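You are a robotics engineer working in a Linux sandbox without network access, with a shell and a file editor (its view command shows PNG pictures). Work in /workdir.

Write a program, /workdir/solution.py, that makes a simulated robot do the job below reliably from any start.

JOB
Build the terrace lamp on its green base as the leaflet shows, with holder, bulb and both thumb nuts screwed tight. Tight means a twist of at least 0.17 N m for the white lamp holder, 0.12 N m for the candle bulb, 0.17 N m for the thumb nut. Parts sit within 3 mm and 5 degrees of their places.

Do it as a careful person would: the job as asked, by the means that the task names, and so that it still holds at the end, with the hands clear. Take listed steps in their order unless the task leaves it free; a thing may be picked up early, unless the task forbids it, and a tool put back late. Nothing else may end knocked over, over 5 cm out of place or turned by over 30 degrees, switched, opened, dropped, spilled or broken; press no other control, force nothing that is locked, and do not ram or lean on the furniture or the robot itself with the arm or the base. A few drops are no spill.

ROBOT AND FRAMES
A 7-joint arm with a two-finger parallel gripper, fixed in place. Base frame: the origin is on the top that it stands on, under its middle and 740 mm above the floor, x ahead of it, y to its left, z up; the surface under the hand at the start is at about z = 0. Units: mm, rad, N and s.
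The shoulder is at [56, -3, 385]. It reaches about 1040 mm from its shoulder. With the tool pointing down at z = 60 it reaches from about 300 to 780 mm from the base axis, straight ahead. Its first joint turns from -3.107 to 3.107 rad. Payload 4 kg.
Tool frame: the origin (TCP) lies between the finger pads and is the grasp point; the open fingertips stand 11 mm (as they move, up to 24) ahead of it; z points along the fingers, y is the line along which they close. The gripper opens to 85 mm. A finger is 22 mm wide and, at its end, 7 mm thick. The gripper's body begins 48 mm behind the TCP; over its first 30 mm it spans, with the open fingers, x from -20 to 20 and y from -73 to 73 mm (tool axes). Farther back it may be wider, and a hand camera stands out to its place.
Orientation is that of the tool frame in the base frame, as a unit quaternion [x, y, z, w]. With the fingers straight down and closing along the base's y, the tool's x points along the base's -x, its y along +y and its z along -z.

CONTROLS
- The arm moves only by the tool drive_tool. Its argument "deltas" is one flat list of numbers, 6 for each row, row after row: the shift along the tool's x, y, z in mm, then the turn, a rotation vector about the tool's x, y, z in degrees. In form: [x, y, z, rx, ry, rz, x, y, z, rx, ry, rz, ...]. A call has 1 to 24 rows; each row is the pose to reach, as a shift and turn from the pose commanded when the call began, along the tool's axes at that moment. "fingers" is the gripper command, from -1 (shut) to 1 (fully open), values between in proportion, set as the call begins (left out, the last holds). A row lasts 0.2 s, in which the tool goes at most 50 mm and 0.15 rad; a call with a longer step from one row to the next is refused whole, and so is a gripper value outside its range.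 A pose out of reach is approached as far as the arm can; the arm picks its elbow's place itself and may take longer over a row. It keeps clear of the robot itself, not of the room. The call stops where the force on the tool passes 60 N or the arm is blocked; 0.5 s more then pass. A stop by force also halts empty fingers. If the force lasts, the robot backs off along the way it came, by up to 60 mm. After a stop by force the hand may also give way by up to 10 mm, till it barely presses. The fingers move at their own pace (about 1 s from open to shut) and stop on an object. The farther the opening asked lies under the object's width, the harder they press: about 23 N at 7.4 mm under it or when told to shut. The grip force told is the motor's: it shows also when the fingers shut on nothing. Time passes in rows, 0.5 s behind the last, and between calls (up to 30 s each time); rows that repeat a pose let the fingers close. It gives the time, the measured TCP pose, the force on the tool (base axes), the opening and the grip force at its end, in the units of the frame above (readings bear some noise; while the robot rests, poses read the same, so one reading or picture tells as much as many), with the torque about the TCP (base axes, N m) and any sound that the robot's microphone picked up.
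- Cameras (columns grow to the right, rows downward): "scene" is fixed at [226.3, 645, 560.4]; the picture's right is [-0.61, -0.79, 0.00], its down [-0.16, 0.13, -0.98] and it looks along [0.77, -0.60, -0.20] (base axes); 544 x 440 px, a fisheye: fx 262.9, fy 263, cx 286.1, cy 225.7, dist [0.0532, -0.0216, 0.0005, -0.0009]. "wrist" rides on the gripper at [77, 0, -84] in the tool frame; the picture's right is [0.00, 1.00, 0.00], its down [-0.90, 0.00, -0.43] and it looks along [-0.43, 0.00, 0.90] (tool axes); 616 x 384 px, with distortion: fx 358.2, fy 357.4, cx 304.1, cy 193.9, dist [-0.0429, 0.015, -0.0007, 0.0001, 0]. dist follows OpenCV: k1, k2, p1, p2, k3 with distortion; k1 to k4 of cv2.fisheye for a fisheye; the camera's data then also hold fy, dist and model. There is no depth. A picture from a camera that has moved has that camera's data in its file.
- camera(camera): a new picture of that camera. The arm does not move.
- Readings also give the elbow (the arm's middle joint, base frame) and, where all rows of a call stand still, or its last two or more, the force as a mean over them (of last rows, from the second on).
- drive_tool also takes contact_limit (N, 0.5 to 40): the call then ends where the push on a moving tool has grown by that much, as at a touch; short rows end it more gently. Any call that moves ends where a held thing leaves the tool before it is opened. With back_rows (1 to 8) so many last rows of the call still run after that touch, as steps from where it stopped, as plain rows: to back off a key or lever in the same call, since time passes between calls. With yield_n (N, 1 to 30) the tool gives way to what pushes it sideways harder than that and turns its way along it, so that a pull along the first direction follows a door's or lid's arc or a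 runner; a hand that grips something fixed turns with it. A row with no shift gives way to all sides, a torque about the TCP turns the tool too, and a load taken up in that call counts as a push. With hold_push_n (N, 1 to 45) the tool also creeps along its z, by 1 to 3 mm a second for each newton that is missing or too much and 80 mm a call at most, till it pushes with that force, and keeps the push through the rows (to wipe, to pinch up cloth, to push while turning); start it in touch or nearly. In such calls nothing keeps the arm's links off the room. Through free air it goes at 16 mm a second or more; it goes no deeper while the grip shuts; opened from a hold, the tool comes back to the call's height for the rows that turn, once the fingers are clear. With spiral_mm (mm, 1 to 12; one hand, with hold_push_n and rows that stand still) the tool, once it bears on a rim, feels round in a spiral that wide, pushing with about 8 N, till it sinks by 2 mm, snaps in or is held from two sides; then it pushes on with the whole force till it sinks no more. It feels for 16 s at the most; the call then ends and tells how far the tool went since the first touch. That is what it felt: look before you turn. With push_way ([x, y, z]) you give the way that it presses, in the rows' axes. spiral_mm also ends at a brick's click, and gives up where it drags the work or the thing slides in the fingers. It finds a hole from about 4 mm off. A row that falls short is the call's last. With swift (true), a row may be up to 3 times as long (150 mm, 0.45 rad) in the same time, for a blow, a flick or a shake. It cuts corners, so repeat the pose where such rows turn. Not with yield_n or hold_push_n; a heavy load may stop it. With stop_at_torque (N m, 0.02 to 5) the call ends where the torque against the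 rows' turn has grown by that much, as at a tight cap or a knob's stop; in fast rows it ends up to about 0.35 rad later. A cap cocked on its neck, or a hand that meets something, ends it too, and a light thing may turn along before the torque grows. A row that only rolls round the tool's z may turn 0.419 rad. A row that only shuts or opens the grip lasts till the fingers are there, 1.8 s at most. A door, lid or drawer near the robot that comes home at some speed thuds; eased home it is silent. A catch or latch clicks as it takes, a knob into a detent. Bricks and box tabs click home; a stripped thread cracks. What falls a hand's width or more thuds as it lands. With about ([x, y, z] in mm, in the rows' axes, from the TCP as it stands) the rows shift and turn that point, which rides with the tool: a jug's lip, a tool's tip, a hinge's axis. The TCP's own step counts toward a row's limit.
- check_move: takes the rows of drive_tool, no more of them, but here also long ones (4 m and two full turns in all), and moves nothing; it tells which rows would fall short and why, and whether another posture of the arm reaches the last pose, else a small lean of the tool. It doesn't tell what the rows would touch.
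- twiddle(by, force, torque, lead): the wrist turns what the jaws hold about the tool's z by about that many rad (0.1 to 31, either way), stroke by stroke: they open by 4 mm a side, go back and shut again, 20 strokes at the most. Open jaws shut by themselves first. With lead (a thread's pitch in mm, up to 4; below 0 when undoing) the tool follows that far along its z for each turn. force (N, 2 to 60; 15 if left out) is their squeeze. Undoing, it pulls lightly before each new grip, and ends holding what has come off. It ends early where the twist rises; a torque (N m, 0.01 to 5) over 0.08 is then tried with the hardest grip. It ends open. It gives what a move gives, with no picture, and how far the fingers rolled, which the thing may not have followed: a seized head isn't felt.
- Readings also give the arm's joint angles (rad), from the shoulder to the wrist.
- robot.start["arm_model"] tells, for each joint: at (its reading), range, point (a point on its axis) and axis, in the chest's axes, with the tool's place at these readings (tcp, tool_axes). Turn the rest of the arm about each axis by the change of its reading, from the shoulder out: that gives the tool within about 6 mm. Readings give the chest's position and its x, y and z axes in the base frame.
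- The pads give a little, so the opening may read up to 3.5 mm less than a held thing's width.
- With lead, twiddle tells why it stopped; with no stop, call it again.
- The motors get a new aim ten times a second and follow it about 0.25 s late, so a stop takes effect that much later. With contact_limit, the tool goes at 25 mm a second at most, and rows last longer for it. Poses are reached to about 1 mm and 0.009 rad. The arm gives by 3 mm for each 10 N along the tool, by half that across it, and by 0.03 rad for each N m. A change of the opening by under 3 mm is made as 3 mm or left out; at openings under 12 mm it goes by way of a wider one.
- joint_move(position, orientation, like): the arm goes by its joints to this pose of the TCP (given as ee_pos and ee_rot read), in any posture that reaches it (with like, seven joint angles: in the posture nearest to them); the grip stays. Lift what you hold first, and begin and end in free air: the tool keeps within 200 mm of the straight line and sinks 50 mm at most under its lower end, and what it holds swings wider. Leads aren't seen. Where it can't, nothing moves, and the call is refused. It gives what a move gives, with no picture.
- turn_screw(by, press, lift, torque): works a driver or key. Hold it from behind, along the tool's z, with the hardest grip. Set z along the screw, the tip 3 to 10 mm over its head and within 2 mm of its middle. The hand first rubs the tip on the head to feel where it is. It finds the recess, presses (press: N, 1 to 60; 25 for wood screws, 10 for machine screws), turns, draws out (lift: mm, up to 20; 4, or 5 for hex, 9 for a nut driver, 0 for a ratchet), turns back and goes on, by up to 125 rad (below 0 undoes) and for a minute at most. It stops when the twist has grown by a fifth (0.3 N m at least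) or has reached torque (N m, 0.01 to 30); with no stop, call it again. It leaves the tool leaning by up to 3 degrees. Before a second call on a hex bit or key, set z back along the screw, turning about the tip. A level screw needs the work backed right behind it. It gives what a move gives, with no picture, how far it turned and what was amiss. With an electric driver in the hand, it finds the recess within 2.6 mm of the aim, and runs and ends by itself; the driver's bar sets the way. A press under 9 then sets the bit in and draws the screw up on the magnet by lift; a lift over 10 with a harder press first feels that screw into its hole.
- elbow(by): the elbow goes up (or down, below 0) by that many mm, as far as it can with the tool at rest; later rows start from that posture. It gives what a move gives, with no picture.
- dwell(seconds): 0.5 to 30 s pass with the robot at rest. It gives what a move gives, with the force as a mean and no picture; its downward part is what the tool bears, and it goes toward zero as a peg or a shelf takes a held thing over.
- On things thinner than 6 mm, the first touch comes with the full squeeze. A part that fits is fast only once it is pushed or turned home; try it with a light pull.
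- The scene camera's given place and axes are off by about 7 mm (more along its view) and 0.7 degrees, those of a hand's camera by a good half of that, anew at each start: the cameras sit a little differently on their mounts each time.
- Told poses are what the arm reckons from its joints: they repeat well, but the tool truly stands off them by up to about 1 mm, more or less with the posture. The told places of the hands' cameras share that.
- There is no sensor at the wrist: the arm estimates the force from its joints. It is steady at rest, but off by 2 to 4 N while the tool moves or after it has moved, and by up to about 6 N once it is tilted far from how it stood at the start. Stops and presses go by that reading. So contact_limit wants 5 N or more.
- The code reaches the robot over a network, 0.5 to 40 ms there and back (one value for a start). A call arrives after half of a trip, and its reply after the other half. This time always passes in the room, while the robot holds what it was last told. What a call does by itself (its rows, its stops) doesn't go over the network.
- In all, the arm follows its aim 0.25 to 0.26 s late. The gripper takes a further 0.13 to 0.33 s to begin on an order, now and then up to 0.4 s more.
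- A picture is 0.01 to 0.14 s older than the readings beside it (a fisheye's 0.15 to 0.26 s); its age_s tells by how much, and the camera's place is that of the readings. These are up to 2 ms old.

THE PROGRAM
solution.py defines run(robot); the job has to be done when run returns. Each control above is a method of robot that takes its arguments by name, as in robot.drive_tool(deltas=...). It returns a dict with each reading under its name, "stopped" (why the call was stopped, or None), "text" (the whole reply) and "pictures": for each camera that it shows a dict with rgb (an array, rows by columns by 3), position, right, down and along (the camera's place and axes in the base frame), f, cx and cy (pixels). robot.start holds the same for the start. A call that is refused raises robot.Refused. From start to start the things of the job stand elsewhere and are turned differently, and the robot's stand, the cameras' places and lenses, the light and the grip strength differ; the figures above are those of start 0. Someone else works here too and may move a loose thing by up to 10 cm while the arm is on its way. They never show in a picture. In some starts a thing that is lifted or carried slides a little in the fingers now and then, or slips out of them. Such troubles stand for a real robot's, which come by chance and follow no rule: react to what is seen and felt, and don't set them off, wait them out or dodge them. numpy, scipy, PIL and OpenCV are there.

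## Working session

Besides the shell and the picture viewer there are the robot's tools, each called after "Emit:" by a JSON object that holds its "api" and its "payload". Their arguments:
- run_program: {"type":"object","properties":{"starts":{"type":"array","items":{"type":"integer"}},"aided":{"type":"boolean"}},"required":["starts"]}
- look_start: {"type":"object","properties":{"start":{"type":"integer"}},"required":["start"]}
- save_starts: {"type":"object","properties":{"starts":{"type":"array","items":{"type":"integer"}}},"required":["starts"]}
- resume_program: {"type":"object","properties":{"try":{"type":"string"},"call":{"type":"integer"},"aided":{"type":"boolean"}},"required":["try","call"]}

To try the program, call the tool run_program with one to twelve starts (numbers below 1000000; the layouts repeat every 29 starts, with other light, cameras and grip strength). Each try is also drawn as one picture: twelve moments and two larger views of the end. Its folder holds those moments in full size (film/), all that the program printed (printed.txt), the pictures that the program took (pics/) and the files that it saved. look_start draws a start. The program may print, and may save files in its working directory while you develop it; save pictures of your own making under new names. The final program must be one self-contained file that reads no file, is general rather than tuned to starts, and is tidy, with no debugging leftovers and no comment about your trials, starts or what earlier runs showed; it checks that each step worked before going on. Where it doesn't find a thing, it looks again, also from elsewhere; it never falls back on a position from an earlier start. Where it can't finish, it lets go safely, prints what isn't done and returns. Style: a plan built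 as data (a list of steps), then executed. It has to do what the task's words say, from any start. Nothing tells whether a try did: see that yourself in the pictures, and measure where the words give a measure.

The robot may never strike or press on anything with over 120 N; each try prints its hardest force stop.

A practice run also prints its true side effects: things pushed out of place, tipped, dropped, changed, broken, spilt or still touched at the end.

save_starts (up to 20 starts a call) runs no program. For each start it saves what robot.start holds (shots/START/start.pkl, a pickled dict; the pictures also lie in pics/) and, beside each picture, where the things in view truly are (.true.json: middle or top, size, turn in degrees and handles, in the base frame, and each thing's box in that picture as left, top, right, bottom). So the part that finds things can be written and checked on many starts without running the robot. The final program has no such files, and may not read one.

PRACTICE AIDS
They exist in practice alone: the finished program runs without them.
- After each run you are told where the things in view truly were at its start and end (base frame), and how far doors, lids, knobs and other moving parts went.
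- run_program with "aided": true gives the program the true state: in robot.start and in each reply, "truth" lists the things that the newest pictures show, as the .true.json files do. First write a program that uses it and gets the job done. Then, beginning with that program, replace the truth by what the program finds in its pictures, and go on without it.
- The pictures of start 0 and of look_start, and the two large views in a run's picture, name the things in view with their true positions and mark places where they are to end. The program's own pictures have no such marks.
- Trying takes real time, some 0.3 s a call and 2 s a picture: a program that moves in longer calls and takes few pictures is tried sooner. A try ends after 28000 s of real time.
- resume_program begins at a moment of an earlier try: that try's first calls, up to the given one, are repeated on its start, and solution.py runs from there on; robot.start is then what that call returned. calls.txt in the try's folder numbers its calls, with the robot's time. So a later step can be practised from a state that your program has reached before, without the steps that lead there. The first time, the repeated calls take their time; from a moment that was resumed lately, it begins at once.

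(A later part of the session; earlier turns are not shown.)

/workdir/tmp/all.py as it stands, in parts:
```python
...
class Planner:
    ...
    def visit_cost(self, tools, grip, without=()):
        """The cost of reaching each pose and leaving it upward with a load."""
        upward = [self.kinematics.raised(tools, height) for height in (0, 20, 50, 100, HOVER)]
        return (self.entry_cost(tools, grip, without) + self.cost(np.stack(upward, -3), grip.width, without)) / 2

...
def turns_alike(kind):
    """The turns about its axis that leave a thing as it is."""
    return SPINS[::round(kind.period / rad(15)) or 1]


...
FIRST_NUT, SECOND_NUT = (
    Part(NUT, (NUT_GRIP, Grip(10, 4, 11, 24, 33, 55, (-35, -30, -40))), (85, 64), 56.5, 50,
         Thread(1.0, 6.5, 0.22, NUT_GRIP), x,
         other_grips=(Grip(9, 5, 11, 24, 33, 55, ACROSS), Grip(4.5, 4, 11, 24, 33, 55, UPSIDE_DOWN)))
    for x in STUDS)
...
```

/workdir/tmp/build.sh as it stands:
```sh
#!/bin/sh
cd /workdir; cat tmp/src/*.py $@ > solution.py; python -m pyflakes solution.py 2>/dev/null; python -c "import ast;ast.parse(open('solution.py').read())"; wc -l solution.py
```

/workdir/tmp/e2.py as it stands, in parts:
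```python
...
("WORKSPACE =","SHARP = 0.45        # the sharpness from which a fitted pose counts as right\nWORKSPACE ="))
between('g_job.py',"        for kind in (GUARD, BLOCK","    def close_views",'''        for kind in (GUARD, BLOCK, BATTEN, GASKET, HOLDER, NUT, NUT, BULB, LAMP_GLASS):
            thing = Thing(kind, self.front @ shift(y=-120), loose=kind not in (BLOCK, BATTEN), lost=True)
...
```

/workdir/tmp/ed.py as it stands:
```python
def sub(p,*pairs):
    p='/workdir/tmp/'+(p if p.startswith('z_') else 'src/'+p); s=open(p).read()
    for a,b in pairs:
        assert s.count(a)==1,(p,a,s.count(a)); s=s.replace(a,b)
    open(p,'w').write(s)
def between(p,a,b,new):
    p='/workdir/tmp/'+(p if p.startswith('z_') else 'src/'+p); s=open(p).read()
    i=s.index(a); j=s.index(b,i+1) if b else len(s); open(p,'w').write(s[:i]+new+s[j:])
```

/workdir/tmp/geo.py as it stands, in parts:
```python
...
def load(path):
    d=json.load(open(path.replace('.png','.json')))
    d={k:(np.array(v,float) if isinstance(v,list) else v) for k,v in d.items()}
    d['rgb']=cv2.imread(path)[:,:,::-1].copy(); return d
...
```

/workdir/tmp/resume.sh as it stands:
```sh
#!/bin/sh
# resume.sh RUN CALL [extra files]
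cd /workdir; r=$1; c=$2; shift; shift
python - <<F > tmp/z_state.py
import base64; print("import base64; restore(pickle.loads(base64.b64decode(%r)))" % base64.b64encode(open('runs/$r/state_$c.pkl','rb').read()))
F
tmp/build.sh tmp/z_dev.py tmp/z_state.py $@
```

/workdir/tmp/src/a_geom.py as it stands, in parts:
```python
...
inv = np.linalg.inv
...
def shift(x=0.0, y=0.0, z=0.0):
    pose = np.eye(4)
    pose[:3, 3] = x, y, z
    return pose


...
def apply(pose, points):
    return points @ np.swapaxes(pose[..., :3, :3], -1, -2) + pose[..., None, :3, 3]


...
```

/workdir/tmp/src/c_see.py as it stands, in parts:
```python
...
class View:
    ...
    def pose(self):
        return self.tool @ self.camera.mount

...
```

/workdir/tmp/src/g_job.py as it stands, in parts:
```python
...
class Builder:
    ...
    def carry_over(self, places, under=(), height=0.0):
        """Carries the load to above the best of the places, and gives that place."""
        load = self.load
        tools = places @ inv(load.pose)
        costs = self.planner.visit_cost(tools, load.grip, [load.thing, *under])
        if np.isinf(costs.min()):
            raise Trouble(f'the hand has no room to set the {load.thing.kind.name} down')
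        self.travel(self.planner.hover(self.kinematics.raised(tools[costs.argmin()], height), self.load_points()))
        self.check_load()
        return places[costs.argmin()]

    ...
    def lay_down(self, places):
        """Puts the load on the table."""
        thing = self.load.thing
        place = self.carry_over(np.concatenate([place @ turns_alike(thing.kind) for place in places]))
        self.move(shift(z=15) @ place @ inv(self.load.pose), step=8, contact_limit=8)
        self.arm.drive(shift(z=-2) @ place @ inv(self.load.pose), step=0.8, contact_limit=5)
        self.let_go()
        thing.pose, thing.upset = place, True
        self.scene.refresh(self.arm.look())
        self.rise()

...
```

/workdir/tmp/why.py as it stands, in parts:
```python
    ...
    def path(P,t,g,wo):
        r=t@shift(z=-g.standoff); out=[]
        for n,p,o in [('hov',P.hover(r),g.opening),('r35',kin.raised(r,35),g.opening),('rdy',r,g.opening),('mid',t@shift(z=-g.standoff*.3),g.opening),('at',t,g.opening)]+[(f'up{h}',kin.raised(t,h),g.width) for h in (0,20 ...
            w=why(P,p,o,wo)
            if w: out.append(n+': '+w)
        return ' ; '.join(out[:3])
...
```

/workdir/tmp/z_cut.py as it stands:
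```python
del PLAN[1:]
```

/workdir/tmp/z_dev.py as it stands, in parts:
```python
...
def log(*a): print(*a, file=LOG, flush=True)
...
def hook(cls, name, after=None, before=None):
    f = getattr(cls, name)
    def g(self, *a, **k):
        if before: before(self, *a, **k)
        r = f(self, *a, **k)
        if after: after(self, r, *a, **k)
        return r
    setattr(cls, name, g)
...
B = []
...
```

```bash
cd /workdir && cat tmp/src/f_plan.py; sed -n '/set the bulb in the holder/,$p' runs/073_start337/log.txt | cut -c1-190 | head -50
```

```text
# ---------------------------------------------------------------- choosing grips and ways

SPINS = turn(Z, rad(np.arange(0, 360, 15)))
NOTCH = rad(5)
NO_POINTS = np.zeros((0, 3))
HANDY_REACH = 500.0
LEVER = 70.0        # a thing that is taken farther than that from its middle swings in the fingers
HOVER = 150.0       # the height that the hand and its load keep between places


@dataclass(frozen=True)
class Grip:
    """How the pads take an upright part."""
    height: float       # of the gripped spot, over the part's foot
    inset: float        # of that spot from the fingertips
    edge: float         # of that spot from the lower edge of leaning pads
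    width: float        # of the part there
    opening: float      # of the fingers before they shut
    standoff: float     # how far back along the fingers the hand is clear of the part
    leans: tuple        # in degrees, the best first
    asides: tuple = (0.0,)
    spins: tuple = tuple(range(0, 360, 15))     # the sides from which it fits

    def holds(self):
        """The tool's poses in the part's frame, and what each costs."""
        poses = [shift(y=aside, z=self.height) @ pointing(0, rad(lean))
                 @ shift(np.sign(lean) * (11 - self.edge), 0, self.inset - fingertip(self.width))
                 for lean in self.leans for aside in self.asides]
        return np.array(poses), 0.2 * (np.arange(len(poses)) // len(self.asides))


class Planner:
    """Judges poses and ways of the hand by reach and by room."""

    def __init__(self, kinematics, scene):
        self.kinematics, self.scene = kinematics, scene

    def spare(self, joints, opening, without=(), load=NO_POINTS, floor=-1.5):
        """For each posture: the spare room over the height `floor` (first) and toward each thing."""
        tool, wrist, elbow = self.kinematics.forward(joints)
        hand, rooms = hand_points(round(opening))
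        forearm = np.moveaxis(np.linspace(wrist, elbow, 6), 0, -2)
        points = np.concatenate([apply(tool, np.r_[hand, load]), forearm], -2)
        rooms = np.r_[rooms, np.full(len(load), 8.0), np.full(6, 55.0)]
        table = (points[..., Z] - floor - rooms).min(-1, keepdims=True, initial=AMPLE)
        return np.concatenate([table, self.scene.spare(points, rooms, without)], -1)

    def cost(self, paths, opening, without=()):
        """For each path of tool poses: how cramped and awkward it is; infinite if it can't be taken."""
        joints, fine = self.kinematics.follow(paths)
        joints, costs = joints[fine], np.full(fine.shape, np.inf)
        spare = self.spare(joints, opening, without).min(-2)
        awkward = (0.15 * twist(joints) + 0.3 * np.exp(-(joints[..., 5] / 0.3) ** 2)
                   + 0.3 * (joints[..., 3] - 1.4) ** 4 + 8 * np.abs(paths[fine][..., Z, Y])).max(-1)
        cramped = ((1 - spare[:, 1:] / AMPLE) ** 2).sum(-1)
        costs[fine] = np.where(spare.min(-1) >= 0, awkward + cramped, np.inf)
        return costs

    def hover(self, tool, load=NO_POINTS, level=HOVER):
        """The pose raised until the hand and its load are above `level`."""
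        lowest = apply(tool, np.r_[hand_points(40)[0], load])[..., Z].min(-1)
        return self.kinematics.raised(tool, np.maximum(level - lowest, 0))

    def entry_cost(self, tools, grip, without=()):
        """The cost of reaching each pose from above and then along the open fingers."""
        ready = tools @ shift(z=-grip.standoff)
        inward = [self.hover(ready), self.kinematics.raised(ready, 35)]
        inward += [tools @ shift(z=-grip.standoff * part) for part in (1, 0.6, 0.3, 0)]
        return self.cost(np.stack(inward, -3), grip.opening, without)

    def visit_cost(self, tools, grip, without=()):
        """The cost of reaching each pose and leaving it upward with a load."""
        upward = [self.kinematics.raised(tools, height) for height in (0, 20, 50, 100, HOVER)]
        return (self.entry_cost(tools, grip, without) + self.cost(np.stack(upward, -3), grip.width, without)) / 2

    def grasp_for(self, thing, grips, place, under=()):
        """A grip and the tool's pose on the thing by which it can also be set at `place`, or None."""
        on_axis = np.linalg.norm((thing.pose - place)[:2, 3]) < 25
        for grip in grips:
            holds, costs = grip.holds()
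            holds = turn(Z, rad(grip.spins)) @ holds[:, None]
            tools = thing.pose @ holds
            total = costs[:, None] + self.visit_cost(tools, grip, [thing, *under] if on_axis else [thing])
            total[np.linalg.norm(tools[..., :2, 3] - thing.middle[:2], axis=-1) > LEVER] = np.inf
            alike, useful = len(turns_alike(thing.kind)), np.isfinite(total).any(1)
            if useful.any():
                setting = self.visit_cost(place @ holds[useful], grip, [thing, *under])
                total[useful] += np.tile(setting.reshape(useful.sum(), alike, -1).min(1), alike)
            if np.isfinite(total.min()):
                return grip, holds.reshape(-1, 4, 4)[total.argmin()]
        return None

    def free_places(self, thing, spots, rest):
        """Poses in which the thing could rest on the roomiest and handiest of the spots."""
        turns = SPINS[::3] if yaw_span(thing.kind, rest) else SPINS[:1]
        reach = np.linalg.norm(apply(rest, thing.kind.hull)[:, :2], axis=1).max()
        rooms = np.array([[self.scene.spare(spot[None] + (0, 0, 5), reach + room, [thing]).min() > 0
                           for room in (5, 20, 40, 60, 90)] for spot in spots]).sum(1)
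        merits = rooms - np.abs(np.linalg.norm(spots, axis=1) - HANDY_REACH) / 80
        places = [shift(*spots[i]) @ spin @ rest for i in np.argsort(-merits) if rooms[i] for spin in turns]
        if not places:
            raise Trouble(f'the table has no free spot for the {thing.kind.name}')
        return places[:5 * len(turns)]

    def relay_for(self, thing, part, spots, place, under):
        """A place on the table to move the thing to, and a grasp for that.

        Best is one that leads on to `place`, then one that leads on to standing the thing up, then any."""
        def leads_on(stop, stray):
            start, pivot = thing.pose, shift(*stop[:3, 3])
            thing.pose = pivot @ turn(Z, stray) @ inv(pivot) @ stop
            grasp = self.grasp_for(thing, *next_move)
            thing.pose = start
            return grasp is not None

        kind, grips, others = thing.kind, part.other_grips + part.grips, []
        mounting = part.grips, place, under
        standing_up = grips, self.free_places(thing, spots, kind.rests[0])[0]
        for rest, next_move in [*product(kind.rests[:1] + kind.falls[:1], [mounting]),
                                *product(kind.falls, [standing_up])]:
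            for stop in self.free_places(thing, spots, rest):
                grasp = self.grasp_for(thing, grips, stop)
                if grasp and all(leads_on(stop, stray) for stray in (0, -0.3, 0.3)):
                    return stop, grasp
                if grasp:
                    others.append((stop, grasp))
        if not others:
            raise Trouble(f'the hand has no room to take the {kind.name}')
        return others[0]

    def stroke_for(self, thing, grip):
        """A pose of the tool on a nut, and how far the hand can turn it clockwise from there."""
        holds, costs = grip.holds()
        holds = turn(Z, np.arange(72) * NOTCH) @ holds[:, None]
        tools = thing.pose @ holds
        staying = self.cost(tools[..., None, :, :], grip.opening, [thing])
        entering = np.full(staying.shape, np.inf)
        entering[np.isfinite(staying)] = self.entry_cost(tools[np.isfinite(staying)], grip, [thing])
        options = []
        for count in (4, 5, 6, 8, 10, 12, 15, 18):
            arcs, cramped = ([np.roll(values, i, 1) for i in range(count + 1)] for values in (tools, staying))
            total = costs[:, None] + entering + np.max(cramped, 0) + 60 / count
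            total[~self.kinematics.follow(np.stack(arcs, -3))[1]] = np.inf
            options.append((total.min(), holds.reshape(-1, 4, 4)[total.argmin()], count * NOTCH))
        total, hold, arc = min(options, key=lambda option: option[0])
        if not np.isfinite(total):
            raise Trouble(f'the hand has no room to turn the {thing.kind.name}')
        return hold, arc

    def route(self, pose, joints, goal, opening, without=(), load=NO_POINTS):
        """Postures that lead to the goal by the lowest way that is clear, else by the clearest.

        Where no direct way is clear, the arm draws back and turns its wrist there."""
        def above(tool, posture, level):
            raised = self.hover(tool, load, level)
            return [nearest(self.kinematics.inverse(raised)[0], posture)] if apart(raised, tool) > 1 else []

        end, routes = self.kinematics.inverse(goal)[0], []
        detours = [[np.r_[(joints[0] + end[0]) / 2 + side, shoulder, 0, elbow, wrist[4:]] for wrist in (joints, end)]
                   for side in (0, -0.6, 0.6) for shoulder, elbow in ((0.1, 1.7), (0.2, 2.2), (-0.2, 1.9))]
        for detour, level in product([[], *detours], (0, 200, 260, 330, 400)):
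            stops = [joints]
            for corner in [*above(pose, joints, level), *detour, *above(goal, end, level), end]:
                corner = np.clip(corner, *self.kinematics.limits)
                change = np.abs(corner - stops[-1])
                if change.max() > 1e-3:
                    stops += list(np.linspace(stops[-1], corner, int(change[:6].max() / 0.9) + 2)[1:])
            path = np.concatenate([np.linspace(a, b, 14)[1:] for a, b in zip(stops, stops[1:] + stops[-1:])])
            spare = self.spare(path, opening, without, load, HOVER - 25).min(-1)
            routes.append((spare.min() - min(spare[0], spare[-1], 8), stops[1:]))
            if routes[-1][0] >= -0.5:
                break
        return max(routes, key=lambda item: item[0])[1]


def turns_alike(kind):
    """The turns about its axis that leave a thing as it is."""
    return SPINS[::round(kind.period / rad(15)) or 1]
== set the bulb in the holder c80 t246.7 cpu63
   examined candle bulb 101 err [0.4 0.4 0. ] tilt 102 p22
  reach candle bulb [728.8 183.1  42.1] lean -16 q [ 0.3  1.1  0.   1.5  1.9  0.2 -0.1] c87
   reached err [0.3 0.5 0. ] tilt 102
   load p25 c100 w13.2 [-0.   0.2 -0.2] [ 0.4  0.  -0.1] at [-233.8    2.6   26.2] 101.4 err [-0.2  0.7 -0.2] tilt 101
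   load p26 c105 w13.2 [-0.   0.   0.1] [-0.1  0.   0.1] at [-181.8 -219.7  181.4] 101.6 err [ 0.1  0.  -0.3] tilt 102
   LAID 102 c112
   examined upset candle bulb 102 err [-0.   1.1 -0. ] tilt 101 p30
  reach candle bulb [632.5 400.3  25.3] lean 57 q [ 0.9  1.3  0.   1.5 -1.2 -0.8  0.4] c124
   reached err [ 1.2  0.3 -0. ] tilt 101
   load p33 c140 w34.3 [ 0.1 -0.  -0.1] [-0.5 -0.1 -0.7] at [-183.3 -218.1   27.3] 101.7 err [1.6 0.5 0.5] tilt 101
   REFUSED joint_move it found no way there; nothing moved
   load p34 c150 w34.3 [ 2.2 -1.5 -2.3] [-2.5 -2.6 -1.1] at [ -1.3  -2.9 153. ] 3.5 err [ 0.   1.1 -1.3] tilt 3
   DROP candle bulb low from [ 0.6 -0.5 98.5] c154
   load p35 c156 w26.4 [-0.  -0.1  0. ] [15.6  0.  16.5] at [ 3.3  2.1 74.4] 3.6 err [-2.2 -1.6  7.1] tilt 8
   load p36 c160 w26.4 [ 0.1  0.1 -0.1] [14.1 -0.1 14. ] at [-0.6 -0.3 77.3] 0.3 err [-2.6 -1.6 10.1] tilt 11
   [162] drive_tool stop: stopped in row 4: the force on the tool changed by as much as was aske   [-0.8, -0.9, 1.2] 
   load p37 c164 w26.0 [ 0.1 -0.1 -0.1] [15.7 -0.2 16.1] at [-0.7 -0.5 75.1] 0.2 err [-1.8 -2.1  7.9] tilt 10
   load p38 c167 w26.0 [-0.1  0.   0.1] [14.6  0.2 14.6] at [-0.4  0.4 76.9] 0.4 err [-1.8 -2.   9.7] tilt 10
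   [169] drive_tool stop: stopped in row 3: the force on the tool changed by as much as was aske   [-0.9, -0.1, 0.9] 
   load p39 c171 w25.5 [ 0.  0. -0.] [12.9 -0.  12.9] at [ 0.3  0.1 79.6] 0.1 err [-2.7 -2.  12.4] tilt 10
   load p40 c174 w25.5 [ 0.  -0.1 -0.1] [15.9 -0.1 16. ] at [-0.1 -0.  75.2] 0.5 err [-1.9 -1.9  8. ] tilt 10
   [176] drive_tool stop: stopped in row 4: the force on the tool changed by as much as was aske   [-1.6, -0.5, 0.5] 
   load p41 c178 w25.5 [ 0.   0.1 -0. ] [16.3 -0.1 16.3] at [ 0.4 -0.7 75.1] 0.2 err [-1.7 -1.8  7.9] tilt 9
   load p42 c181 w25.5 [ 0.1  0.1 -0.1] [16.3 -0.2 16.3] at [ 0.2 -0.7 75.2] 0.1 err [-1.6 -1.9  8. ] tilt 9
   [183] drive_tool stop: stopped in row 4: the force on the tool changed by as much as was aske   [-1.3, 0.2, 0.2] 
   load p43 c185 w25.3 [-0.   0.1  0. ] [14.8  0.  14.7] at [-1.2  1.8 77. ] 0.4 err [-1.  -2.2  9.8] tilt 9
   load p44 c188 w25.3 [ 0.  0. -0.] [14.4 -0.  14.3] at [-0.9  1.1 77.5] 0.2 err [-1.1 -2.8 10.3] tilt 9
   [190] drive_tool stop: stopped in row 4: the force on the tool changed by as much as was aske   [-0.7, -1.0, 0.1] 
   load p45 c192 w25.3 [ 0.1  0.1 -0.1] [16.4 -0.1 16.3] at [ 1.1  0.2 75.2] 0.3 err [-1.6 -2.   8. ] tilt 9
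   load p46 c195 w25.3 [ 0.   0.1 -0. ] [16.3 -0.1 16.1] at [ 0.7  0.1 75.5] 0.4 err [-0.7 -2.8  8.3] tilt 9
   [197] drive_tool stop: stopped in row 4: the force on the tool changed by as much as was aske   [-0.9, 0.3, -0.9] 
   load p47 c199 w24.9 [-0.   0.1  0. ] [16.5  0.  16.4] at [-0.6 -1.2 75.5] 0.2 err [-0.8 -2.4  8.3] tilt 8
   load p48 c202 w24.9 [-0. -0.  0.] [16.2 -0.  16.2] at [-0.8 -0.3 75.5] 0.3 err [-0.3 -2.6  8.3] tilt 8
   [204] drive_tool stop: stopped in row 3: the force on the tool changed by as much as was aske   [-0.5, -0.4, -1.6] 
   load p49 c206 w24.9 [-0.2  0.   0.1] [16.3  0.1 16.4] at [ 2.4 -1.6 75.8] 0.7 err [-1.5 -1.3  8.6] tilt 8
   load p50 c209 w24.4 [ 0.1  0.  -0.1] [16.2 -0.1 16.1] at [ 0.1  0.6 75.8] 0.5 err [-0.4 -2.5  8.6] tilt 8
   [211] drive_tool stop: stopped in row 3: the force on the tool changed by as much as was aske   [-1.3, -0.4, -0.1] 
   load p51 c213 w24.4 [-0.1  0.   0.1] [14.6  0.1 14.7] at [-1.8  2.7 77.6] 0.4 err [ 0.6 -4.1 10.4] tilt 8
   load p52 c216 w24.0 [ 0.1 -0.  -0.1] [16.2 -0.1 16.2] at [-1.2  0.5 75.9] 0.3 err [-0.  -3.1  8.7] tilt 7
   TROUBLE the candle bulb does not go down to its place c216 p52 w24.0 ['mount', 'lower']
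== set the bulb in the holder c218 t468.3 cpu97
   TROUBLE the hand has no room to set the candle bulb down c218 p52 w24.0 ['mount', 'put_aside', 'lay_down', 'carry_over']
== set the bulb in the holder c220 t472.0 cpu99
   TROUBLE the hand has no room to set the candle bulb down c220 p52 w24.0 ['mount', 'put_aside', 'lay_down', 'carry_over']
== set the bulb in the holder c222 t475.6 cpu101
   TROUBLE the hand has no room to set the candle bulb down c222 p52 w24.0 ['mount', 'put_aside', 'lay_down', 'carry_over']
== set the bulb in the holder c224 t479.1 cpu103
   TROUBLE the hand has no room to set the candle bulb down c224 p52 w24.0 ['mount', 'put_aside', 'lay_down', 'carry_over']
== set the bulb in the holder c226 t482.9 cpu105
```

View /workdir/runs/073_start337/film.png

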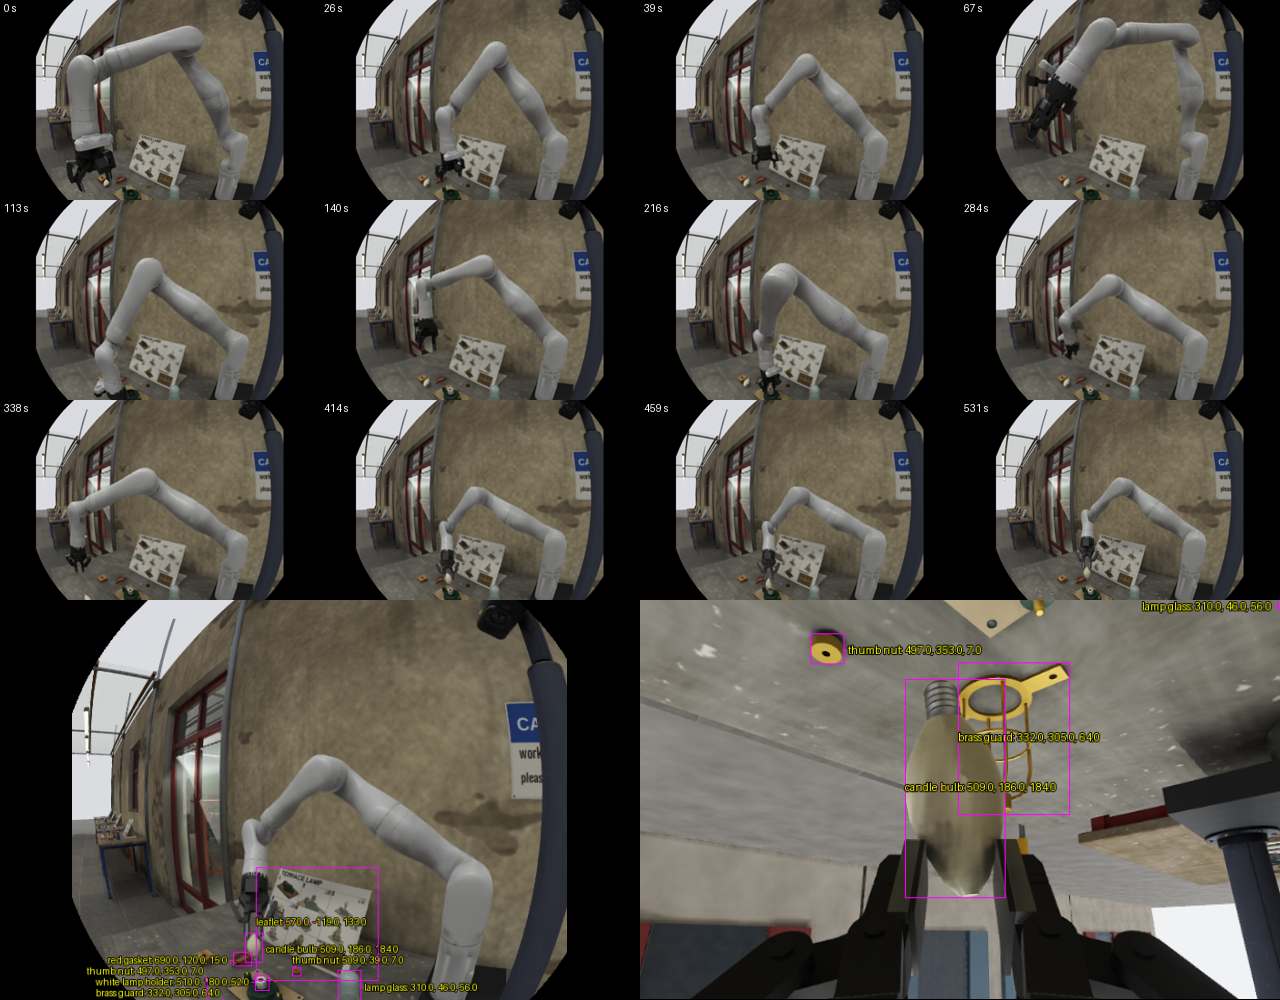

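```bash
cd /workdir && cat > /tmp/e1.py <<'E'
import sys; sys.path.insert(0,'/workdir/tmp')
from ed import *
sub('g_job.py',
('''        costs = self.planner.visit_cost(tools, load.grip, [load.thing, *under])
        if np.isinf''','''        costs = places[:, Z, 3] + self.planner.visit_cost(tools, load.grip, [load.thing, *under])
        if np.isinf'''),
('''"""Carries the load to above the best of the places, and gives that place."""''','''"""Carries the load to above the lowest and handiest of the places, and gives that place."""'''),
('''        """Puts the load on the table."""
        thing = self.load.thing
        place = self.carry_over(np.concatenate([place @ turns_alike(thing.kind) for place in places]))
''','''        """Puts the load on the table, or as close to it as the hand can get."""
        thing = self.load.thing
        place = self.carry_over(np.concatenate([shift(z=gap) @ place @ turns_alike(thing.kind)
                                                for place in places for gap in (0, 5, 12, 25)]))
'''))
E
python /tmp/e1.py && tmp/build.sh tmp/z_dev.py tmp/z_drop.py && grep -n "LAID" tmp/z_dev.py
```

```text
1784 solution.py
93:hook(Builder, 'lay_down', lambda b, r, p: log('   LAID', round(np.degrees(slant(p[0]))), f'c{b.arm.robot.n}'))
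```

Emit:
{"api": "run_program", "payload": {"starts": [337], "aided": true}}

```text
start 337: the program ran to its end; ended at 2246 s after 1278 calls; force stops 0; side effects: none; picture: runs/074_start337/film.png
truly, at the start (base frame, mm): red gasket middle [690.0, 120.0, 15.0], turned 90.0 degrees; lamp glass middle [310.0, 46.0, 56.0], turned -144.0 degrees; brass guard middle [332.0, 305.0, 64.0], turned 83.0 degrees; white lamp holder middle [439.0, 309.0, 16.0], turned 176.0 degrees; candle bulb middle [723.0, 214.0, 18.0], turned 119.0 degrees; thumb nut middle [497.0, 353.0, 7.0], turned 99.0 degrees; thumb nut middle [509.0, 39.0, 7.0], turned 107.0 degrees
truly, at the end (base frame, mm): red gasket middle [510.0, 180.0, 39.0], turned 102.0 degrees; lamp glass middle [510.0, 181.0, 97.0], turned -147.0 degrees; brass guard middle [509.0, 181.0, 110.0], turned 0.0 degrees; white lamp holder middle [510.0, 180.0, 52.0], turned 123.0 degrees; candle bulb middle [510.0, 180.0, 92.0], turned 54.0 degrees; thumb nut middle [444.0, 180.0, 57.0], turned 158.0 degrees; thumb nut middle [576.0, 180.0, 57.0], turned 94.0 degrees; leaflet middle [570.0, -119.0, 133.0], turned 179.0 degrees
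Could not screw the second thumb nut tight: stopped in row 5: the held thing left the tool; the commanded pose is now the measured one.
Not done: screw the second thumb nut tight; take the hand away
```

```bash
cd /workdir && for d in runs/074_*; do echo $d; grep -E "==|DROP|TROUBLE|LOST|LAID|CENTRED|examined" $d/log.txt | cut -c1-150; done
```

```text
runs/074_start337
== find the base and the parts c0 t0.0 cpu1
== set the holder on the base c34 t69.0 cpu55
   DROP white lamp holder way from [ 44.3 -82.7 150.7] c51
   TROUBLE the white lamp holder has slipped out c54 p15 w0.0 ['mount', 'lower', 'carry_over', 'check_load']
== set the holder on the base c62 t141.1 cpu59
   examined upset white lamp holder 0 err [-0.4  1.3 -0.5] tilt 0 p25
== screw the holder tight c131 t271.7 cpu71
== set the bulb in the holder c147 t375.8 cpu72
   examined candle bulb 102 err [ 0.5  0.5 -0. ] tilt 102 p38
   DROP candle bulb above from [-181.2 -220.1  180.7] c171
   TROUBLE the candle bulb has slipped out c173 p42 w0.0 ['take', 'lay_down', 'carry_over', 'check_load']
== set the bulb in the holder c181 t453.1 cpu89
   examined upset candle bulb 101 err [ 0.3  0.7 -0. ] tilt 102 p46
== screw the bulb tight c234 t542.2 cpu99
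== lay the gasket round the collar c252 t654.4 cpu99
   examined red gasket 0 err [-0.2  1.5 -0.5] tilt 0 p59
   DROP red gasket way from [-96.8  26.3 150.5] c278
   TROUBLE the red gasket has slipped out c283 p63 w0.0 ['mount', 'lower', 'carry_over', 'check_load']
== lay the gasket round the collar c291 t725.6 cpu102
   examined upset LOST red gasket 0 err [-278.1   36.9   35.3] tilt 0 p74
   examined upset red gasket 0 err [ 0.1  1.4 -0.5] tilt 0 p79
== stand the glass on the gasket c382 t891.3 cpu110
== put the guard over the glass and the studs c423 t944.0 cpu113
   TROUBLE stopped in row 1: the held thing left the tool; the commande c437 p98 w0.0 ['lift', 'rise', 'move', 'expect_no']
== put the guard over the glass and the studs c445 t1006.3 cpu147
   examined upset brass guard 0 err [-0.1  0.3 -0.5] tilt 0 p102
== set the first thumb nut on its stud c494 t1104.5 cpu186
   DROP thumb nut rise from [  0.9 141.1  79.1] c510
   TROUBLE the thumb nut has slipped out c514 p115 w0.0 ['mount', 'lower', 'carry_over', 'check_load']
== set the first thumb nut on its stud c522 t1148.7 cpu192
   examined upset thumb nut 180 err [-0.4  0.5  0. ] tilt 180 p119
   LAID 90 c561
   examined upset thumb nut 91 err [-0.5  0.5 -1.6] tilt 90 p127
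== screw the first thumb nut tight c611 t1329.9 cpu227
== set the second thumb nut on its stud c799 t1566.1 cpu229
== screw the second thumb nut tight c837 t1625.7 cpu233
   TROUBLE stopped in row 1: the held thing left the tool; the commande c1013 p148 w0.0 ['screw_from_the_side', '<genexpr>', 'stroke', 'expect_no']
== screw the second thumb nut tight c1017 t1859.9 cpu234
   TROUBLE stopped in row 5: the held thing left the tool; the commande c1053 p150 w0.0 ['screw_from_the_side', 'stroke', 'expect_no']
== screw the second thumb nut tight c1057 t1919.0 cpu235
   TROUBLE stopped in row 5: the held thing left the tool; the commande c1083 p152 w0.0 ['screw_from_the_side', 'stroke', 'expect_no']
== screw the second thumb nut tight c1087 t1963.1 cpu237
   TROUBLE stopped in row 5: the held thing left the tool; the commande c1118 p154 w0.0 ['screw_from_the_side', 'stroke', 'expect_no']
== screw the second thumb nut tight c1122 t2015.1 cpu238
   TROUBLE stopped in row 5: the held thing left the tool; the commande c1168 p156 w0.0 ['screw_from_the_side', 'stroke', 'expect_no']
== screw the second thumb nut tight c1172 t2091.2 cpu239
   TROUBLE stopped in row 5: the held thing left the tool; the commande c1203 p158 w0.0 ['screw_from_the_side', 'stroke', 'expect_no']
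== screw the second thumb nut tight c1207 t2142.8 cpu240
   TROUBLE stopped in row 5: the held thing left the tool; the commande c1238 p160 w0.0 ['screw_from_the_side', 'stroke', 'expect_no']
== screw the second thumb nut tight c1242 t2194.4 cpu241
   TROUBLE stopped in row 5: the held thing left the tool; the commande c1273 p162 w0.0 ['screw_from_the_side', 'stroke', 'expect_no']
```

```bash
cd /workdir && sed -n '/screw the first thumb nut tight c611/,$p' runs/074_start337/log.txt | cut -c1-200 | head -60; sed -n '975,1056p' runs/074_start337/calls.txt | cut -c1-220
```

```text
== screw the first thumb nut tight c611 t1329.9 cpu227
  reach thumb nut [578.  182.5  78.9] lean -25 q [0.4 1.3 0.  0.8 0.1 1.5 0.2] c611
   reached err [-0.1  1.6 -6.2] tilt 0
   inspect p138 [ 0.   0.   0.2  0.1 -0.2] 0.76 1.0 [([576.0, 180.0, 57.0], 0)]
== set the second thumb nut on its stud c799 t1566.1 cpu229
  reach thumb nut [495.4 354.5  29. ] lean 25 q [ 0.9  1.1  0.   1.4  0.6  0.8 -2.2] c799
   reached err [ 0.6 -0.2  0. ] tilt 0
   load p141 c811 w24.9 [ 0.  -0.  -0.1] [-0.7  0.1 -0.3] at [  11.7 -172.3    0.3] 0.1 err [ 0.8 -0.1  0.2] tilt 0
   load p142 c820 w24.9 [ 0. -0. -0.] [0.1 0.  0.1] at [ 65.4  -0.2 150. ] 0.3 err [ 0.7  1.2 -0.2] tilt 0
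   load p143 c824 w24.9 [ 0. -0.  0.] [ 0.2 -0.   0.1] at [65.7 -0.5 85.2] 0.3 err [0.6 0.7 0. ] tilt 0
   load p144 c828 w24.9 [-0.  -0.1 -0. ] [0.2 0.  0. ] at [66.  -0.7 64.1] 0.4 err [ 0.4  0.7 -0. ] tilt 0
   [830] drive_tool stop: stopped in row 13: the force on the tool changed by as much as was ask   [-0.4, 1.1, 2.4] 
   load p145 c832 w24.4 [-0. -0.  0.] [ 0.3 -0.   0.2] at [65.7 -0.2 57.1] 0.3 err [0.7 1.2 0.9] tilt 0
   inspect p146 [-0.2 -0.2  2.3  0.1 -0.1] 0.71 1.0 [([444.0, 180.0, 63.0], 0)]
== screw the second thumb nut tight c837 t1625.7 cpu233
  reach thumb nut [442.4 179.5  78.9] lean 25 q [ 0.3  0.8  0.   2.4  0.4 -0.5  0. ] c837
   reached err [ 0.4  0.9 -6.2] tilt 0
   [1013] drive_tool stop: stopped in row 1: the held thing left the tool; the commanded pose is    [0.9, -0.7, 0.7] 
   TROUBLE stopped in row 1: the held thing left the tool; the commande c1013 p148 w0.0 ['screw_from_the_side', '<genexpr>', 'stroke', 'expect_no']
== screw the second thumb nut tight c1017 t1859.9 cpu234
  reach thumb nut [442.5 179.3  78.9] lean 25 q [ 0.3  0.8  0.   2.4  0.4 -0.5  0. ] c1017
   reached err [ 0.1  0.9 -0.2] tilt 0
   [1053] drive_tool stop: stopped in row 5: the held thing left the tool; the commanded pose is    [0.5, 0.5, 1.6] 
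   TROUBLE stopped in row 5: the held thing left the tool; the commande c1053 p150 w0.0 ['screw_from_the_side', 'stroke', 'expect_no']
== screw the second thumb nut tight c1057 t1919.0 cpu235
  reach thumb nut [442.2 179.3  78.9] lean 25 q [ 0.3  0.8  0.   2.4  0.4 -0.5  0. ] c1057
   reached err [ 0.4  1.2 -0.2] tilt 0
   [1083] drive_tool stop: stopped in row 5: the held thing left the tool; the commanded pose is    [0.7, 0.6, 2.5] 
   TROUBLE stopped in row 5: the held thing left the tool; the commande c1083 p152 w0.0 ['screw_from_the_side', 'stroke', 'expect_no']
== screw the second thumb nut tight c1087 t1963.1 cpu237
  reach thumb nut [442.4 179.5  78.9] lean 25 q [ 0.3  0.8  0.   2.4  0.4 -0.5  0. ] c1087
   reached err [ 0.1  1.  -0.2] tilt 0
   [1118] drive_tool stop: stopped in row 5: the held thing left the tool; the commanded pose is    [0.2, 0.5, 0.4] 
   TROUBLE stopped in row 5: the held thing left the tool; the commande c1118 p154 w0.0 ['screw_from_the_side', 'stroke', 'expect_no']
== screw the second thumb nut tight c1122 t2015.1 cpu238
  reach thumb nut [442.2 179.3  78.9] lean 25 q [ 0.3  0.8  0.   2.4  0.4 -0.5  0. ] c1122
   reached err [ 0.1  1.1 -0.2] tilt 0
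   [1168] drive_tool stop: stopped in row 5: the held thing left the tool; the commanded pose is    [0.9, -0.6, -0.3] 
   TROUBLE stopped in row 5: the held thing left the tool; the commande c1168 p156 w0.0 ['screw_from_the_side', 'stroke', 'expect_no']
== screw the second thumb nut tight c1172 t2091.2 cpu239
  reach thumb nut [442.1 179.4  78.9] lean 25 q [ 0.3  0.8  0.   2.4  0.4 -0.5  0. ] c1172
   reached err [ 0.2  1.2 -0.2] tilt 0
   [1203] drive_tool stop: stopped in row 5: the held thing left the tool; the commanded pose is    [1.0, 0.6, -0.5] 
   TROUBLE stopped in row 5: the held thing left the tool; the commande c1203 p158 w0.0 ['screw_from_the_side', 'stroke', 'expect_no']
== screw the second thumb nut tight c1207 t2142.8 cpu240
  reach thumb nut [442.2 179.6  78.9] lean 25 q [ 0.3  0.8  0.   2.4  0.4 -0.5  0. ] c1207
   reached err [ 0.3  1.1 -0.2] tilt 0
   [1238] drive_tool stop: stopped in row 5: the held thing left the tool; the commanded pose is    [0.2, 0.9, -0.1] 
   TROUBLE stopped in row 5: the held thing left the tool; the commande c1238 p160 w0.0 ['screw_from_the_side', 'stroke', 'expect_no']
== screw the second thumb nut tight c1242 t2194.4 cpu241
  reach thumb nut [442.4 179.5  78.9] lean 25 q [ 0.3  0.8  0.   2.4  0.4 -0.5  0. ] c1242
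   reached err [ 0.3  1.1 -0.2] tilt 0
   [1273] drive_tool stop: stopped in row 5: the held thing left the tool; the commanded pose is    [-0.1, -0.1, -1.2] 
   TROUBLE stopped in row 5: the held thing left the tool; the commande c1273 p162 w0.0 ['screw_from_the_side', 'stroke', 'expect_no']
975 1807.1 s drive_tool
976 1807.8 s drive_tool
977 1809.2 s drive_tool
978 1810.9 s drive_tool
979 1812.4 s drive_tool
980 1814.2 s drive_tool
981 1815.1 s drive_tool
982 1816.4 s drive_tool
983 1818.1 s drive_tool
984 1819.2 s drive_tool
985 1821.2 s drive_tool
986 1821.9 s drive_tool
987 1823.3 s drive_tool
988 1825.2 s drive_tool
989 1826.7 s drive_tool
990 1828.5 s drive_tool
991 1829.4 s drive_tool
992 1830.7 s drive_tool
993 1832.5 s drive_tool
994 1834.0 s drive_tool
995 1835.8 s drive_tool
996 1836.5 s drive_tool
997 1837.9 s drive_tool
998 1839.7 s drive_tool
999 1842.0 s drive_tool
1000 1843.7 s drive_tool
1001 1844.4 s drive_tool
1002 1845.8 s drive_tool
1003 1846.6 s drive_tool
1004 1847.3 s drive_tool
1005 1848.0 s drive_tool
1006 1848.9 s drive_tool
1007 1849.6 s drive_tool
1008 1850.3 s drive_tool
1009 1851.1 s drive_tool
1010 1851.8 s drive_tool
1011 1852.7 s drive_tool
1012 1853.5 s drive_tool
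1013 1854.8 s drive_tool
1014 1855.9 s dwell
1015 1857.4 s drive_tool
1016 1858.9 s drive_tool
1017 1859.9 s drive_tool
1018 1863.3 s joint_move
1019 1865.9 s joint_move
1020 1867.9 s joint_move
1021 1869.9 s joint_move
1022 1872.2 s joint_move
1023 1874.4 s joint_move
1024 1875.1 s drive_tool
1025 1876.2 s dwell
1026 1876.2 s camera
1027 1877.2 s drive_tool
1028 1878.2 s dwell
1029 1878.2 s camera
1030 1879.2 s drive_tool
1031 1881.5 s drive_tool
1032 1882.7 s drive_tool
1033 1884.4 s drive_tool
1034 1886.1 s drive_tool
1035 1887.8 s drive_tool
1036 1888.7 s drive_tool
1037 1890.0 s drive_tool
1038 1891.7 s drive_tool
1039 1893.2 s drive_tool
1040 1894.9 s drive_tool
1041 1895.8 s drive_tool
1042 1897.2 s drive_tool
1043 1898.8 s drive_tool
1044 1900.4 s drive_tool
1045 1902.0 s drive_tool
1046 1902.8 s drive_tool
1047 1904.1 s drive_tool
1048 1905.8 s drive_tool
1049 1907.5 s drive_tool
1050 1909.8 s drive_tool
1051 1910.5 s drive_tool
1052 1911.8 s drive_tool
1053 1913.8 s drive_tool
1054 1914.8 s dwell
1055 1916.5 s drive_tool
1056 1918.1 s drive_tool
```

```bash
cd /workdir && cat > tmp/z_t3.py <<'E'

TRIES = 1
def after_rev(a, r, pivot, angle):
    b = B[0]; nut = b.mounted[SECOND_NUT]; L = a.robot.last
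    log(f'    rev {np.degrees(angle):.0f} c{a.robot.n} w{a.opening} nut in tool', apply(inv(a.pose), nut.pose[:3, 3] + (0, 0, 9))[0], 'z', a.pose[2, 3].round(1), 'F', L['force'], 'M', L['moment'], 'g', L['grasp_force'], (r or '')[:40])
hook(Arm, 'revolve', after_rev)
hook(Builder, 'shut', lambda b, r, t, g: log(f'    shut w{b.arm.opening} nut in tool', apply(inv(b.arm.pose), t.pose[:3, 3] + (0, 0, 9))[0], b.arm.robot.last['force']))
E
ls runs/074_start337/state_*; tmp/resume.sh 074_start337 837 tmp/z_cut.py tmp/z_t3.py; grep -n "^NUT\b\|^NUT =" -A8 tmp/src/b_things.py; grep -n "def fingertip" -A6 tmp/src/*.py
```

```text
runs/074_start337/state_1017.pkl
runs/074_start337/state_1057.pkl
runs/074_start337/state_1087.pkl
runs/074_start337/state_1122.pkl
runs/074_start337/state_1172.pkl
runs/074_start337/state_1207.pkl
runs/074_start337/state_1242.pkl
runs/074_start337/state_131.pkl
runs/074_start337/state_147.pkl
runs/074_start337/state_181.pkl
runs/074_start337/state_234.pkl
runs/074_start337/state_252.pkl
runs/074_start337/state_291.pkl
runs/074_start337/state_34.pkl
runs/074_start337/state_382.pkl
runs/074_start337/state_423.pkl
runs/074_start337/state_445.pkl
runs/074_start337/state_494.pkl
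runs/074_start337/state_522.pkl
runs/074_start337/state_611.pkl
runs/074_start337/state_62.pkl
runs/074_start337/state_799.pkl
runs/074_start337/state_837.pkl
1772 solution.py
141:NUT = Kind(
142-    'thumb nut',
143-    [Patch(lathe((4, 12.5), (14, 12.5)), BRASS, 12),
144-     disc(14, 12.5, BRASS, 18, facing=1), disc(14, 3, -BRASS, 8, hole=True, facing=1),
145-     disc(4, 12.5, BRASS, 18, facing=-1), Patch(lathe((4, 6), (0, 6)), ANY_COLOUR, 8, facing=-1),
146-     disc(0, 3, -BRASS, 8, hole=True, facing=-1)],
147-    [Solid(0, 14, 12.5)], (BRASS, 13, 14), falls=(lying(90, 12, 7), lying(180, 7, 7)))
tmp/src/a_geom.py:133:def fingertip(opening):
tmp/src/a_geom.py-134-    """How far the fingertips stand ahead of the TCP; they swing on 57 mm links."""
tmp/src/a_geom.py-135-    return np.sqrt(57.15 ** 2 - (opening / 2 - 5) ** 2) - 32.7
tmp/src/a_geom.py-136-
tmp/src/a_geom.py-137-
tmp/src/a_geom.py-138-def finger_boxes(opening):
tmp/src/a_geom.py-139-    """The boxes that make up both fingers, each with the room to leave round it."""
```

Emit:
{"api": "resume_program", "payload": {"try": "074_start337", "call": 837, "aided": true}}

```text
start 337: the program ran to its end; ended at 1902 s after 198 calls; force stops 0; side effects: none; picture: runs/075_start337/film.png
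truly, at the start (base frame, mm): red gasket middle [690.0, 120.0, 15.0], turned 90.0 degrees; lamp glass middle [310.0, 46.0, 56.0], turned -144.0 degrees; brass guard middle [332.0, 305.0, 64.0], turned 83.0 degrees; white lamp holder middle [439.0, 309.0, 16.0], turned 176.0 degrees; candle bulb middle [723.0, 214.0, 18.0], turned 119.0 degrees; thumb nut middle [497.0, 353.0, 7.0], turned 99.0 degrees; thumb nut middle [509.0, 39.0, 7.0], turned 107.0 degrees
truly, at the end (base frame, mm): red gasket middle [511.0, 180.0, 39.0], turned 142.0 degrees; lamp glass middle [511.0, 180.0, 97.0], turned -90.0 degrees; brass guard middle [511.0, 181.0, 110.0], turned 0.0 degrees; white lamp holder middle [510.0, 180.0, 52.0], turned 123.0 degrees; candle bulb middle [510.0, 180.0, 92.0], turned 54.0 degrees; thumb nut middle [444.0, 180.0, 57.0], turned 167.0 degrees; thumb nut middle [510.0, -17.0, 12.0], turned 177.0 degrees; leaflet middle [570.0, -120.0, 133.0], turned 179.0 degrees
The lamp is built.
```

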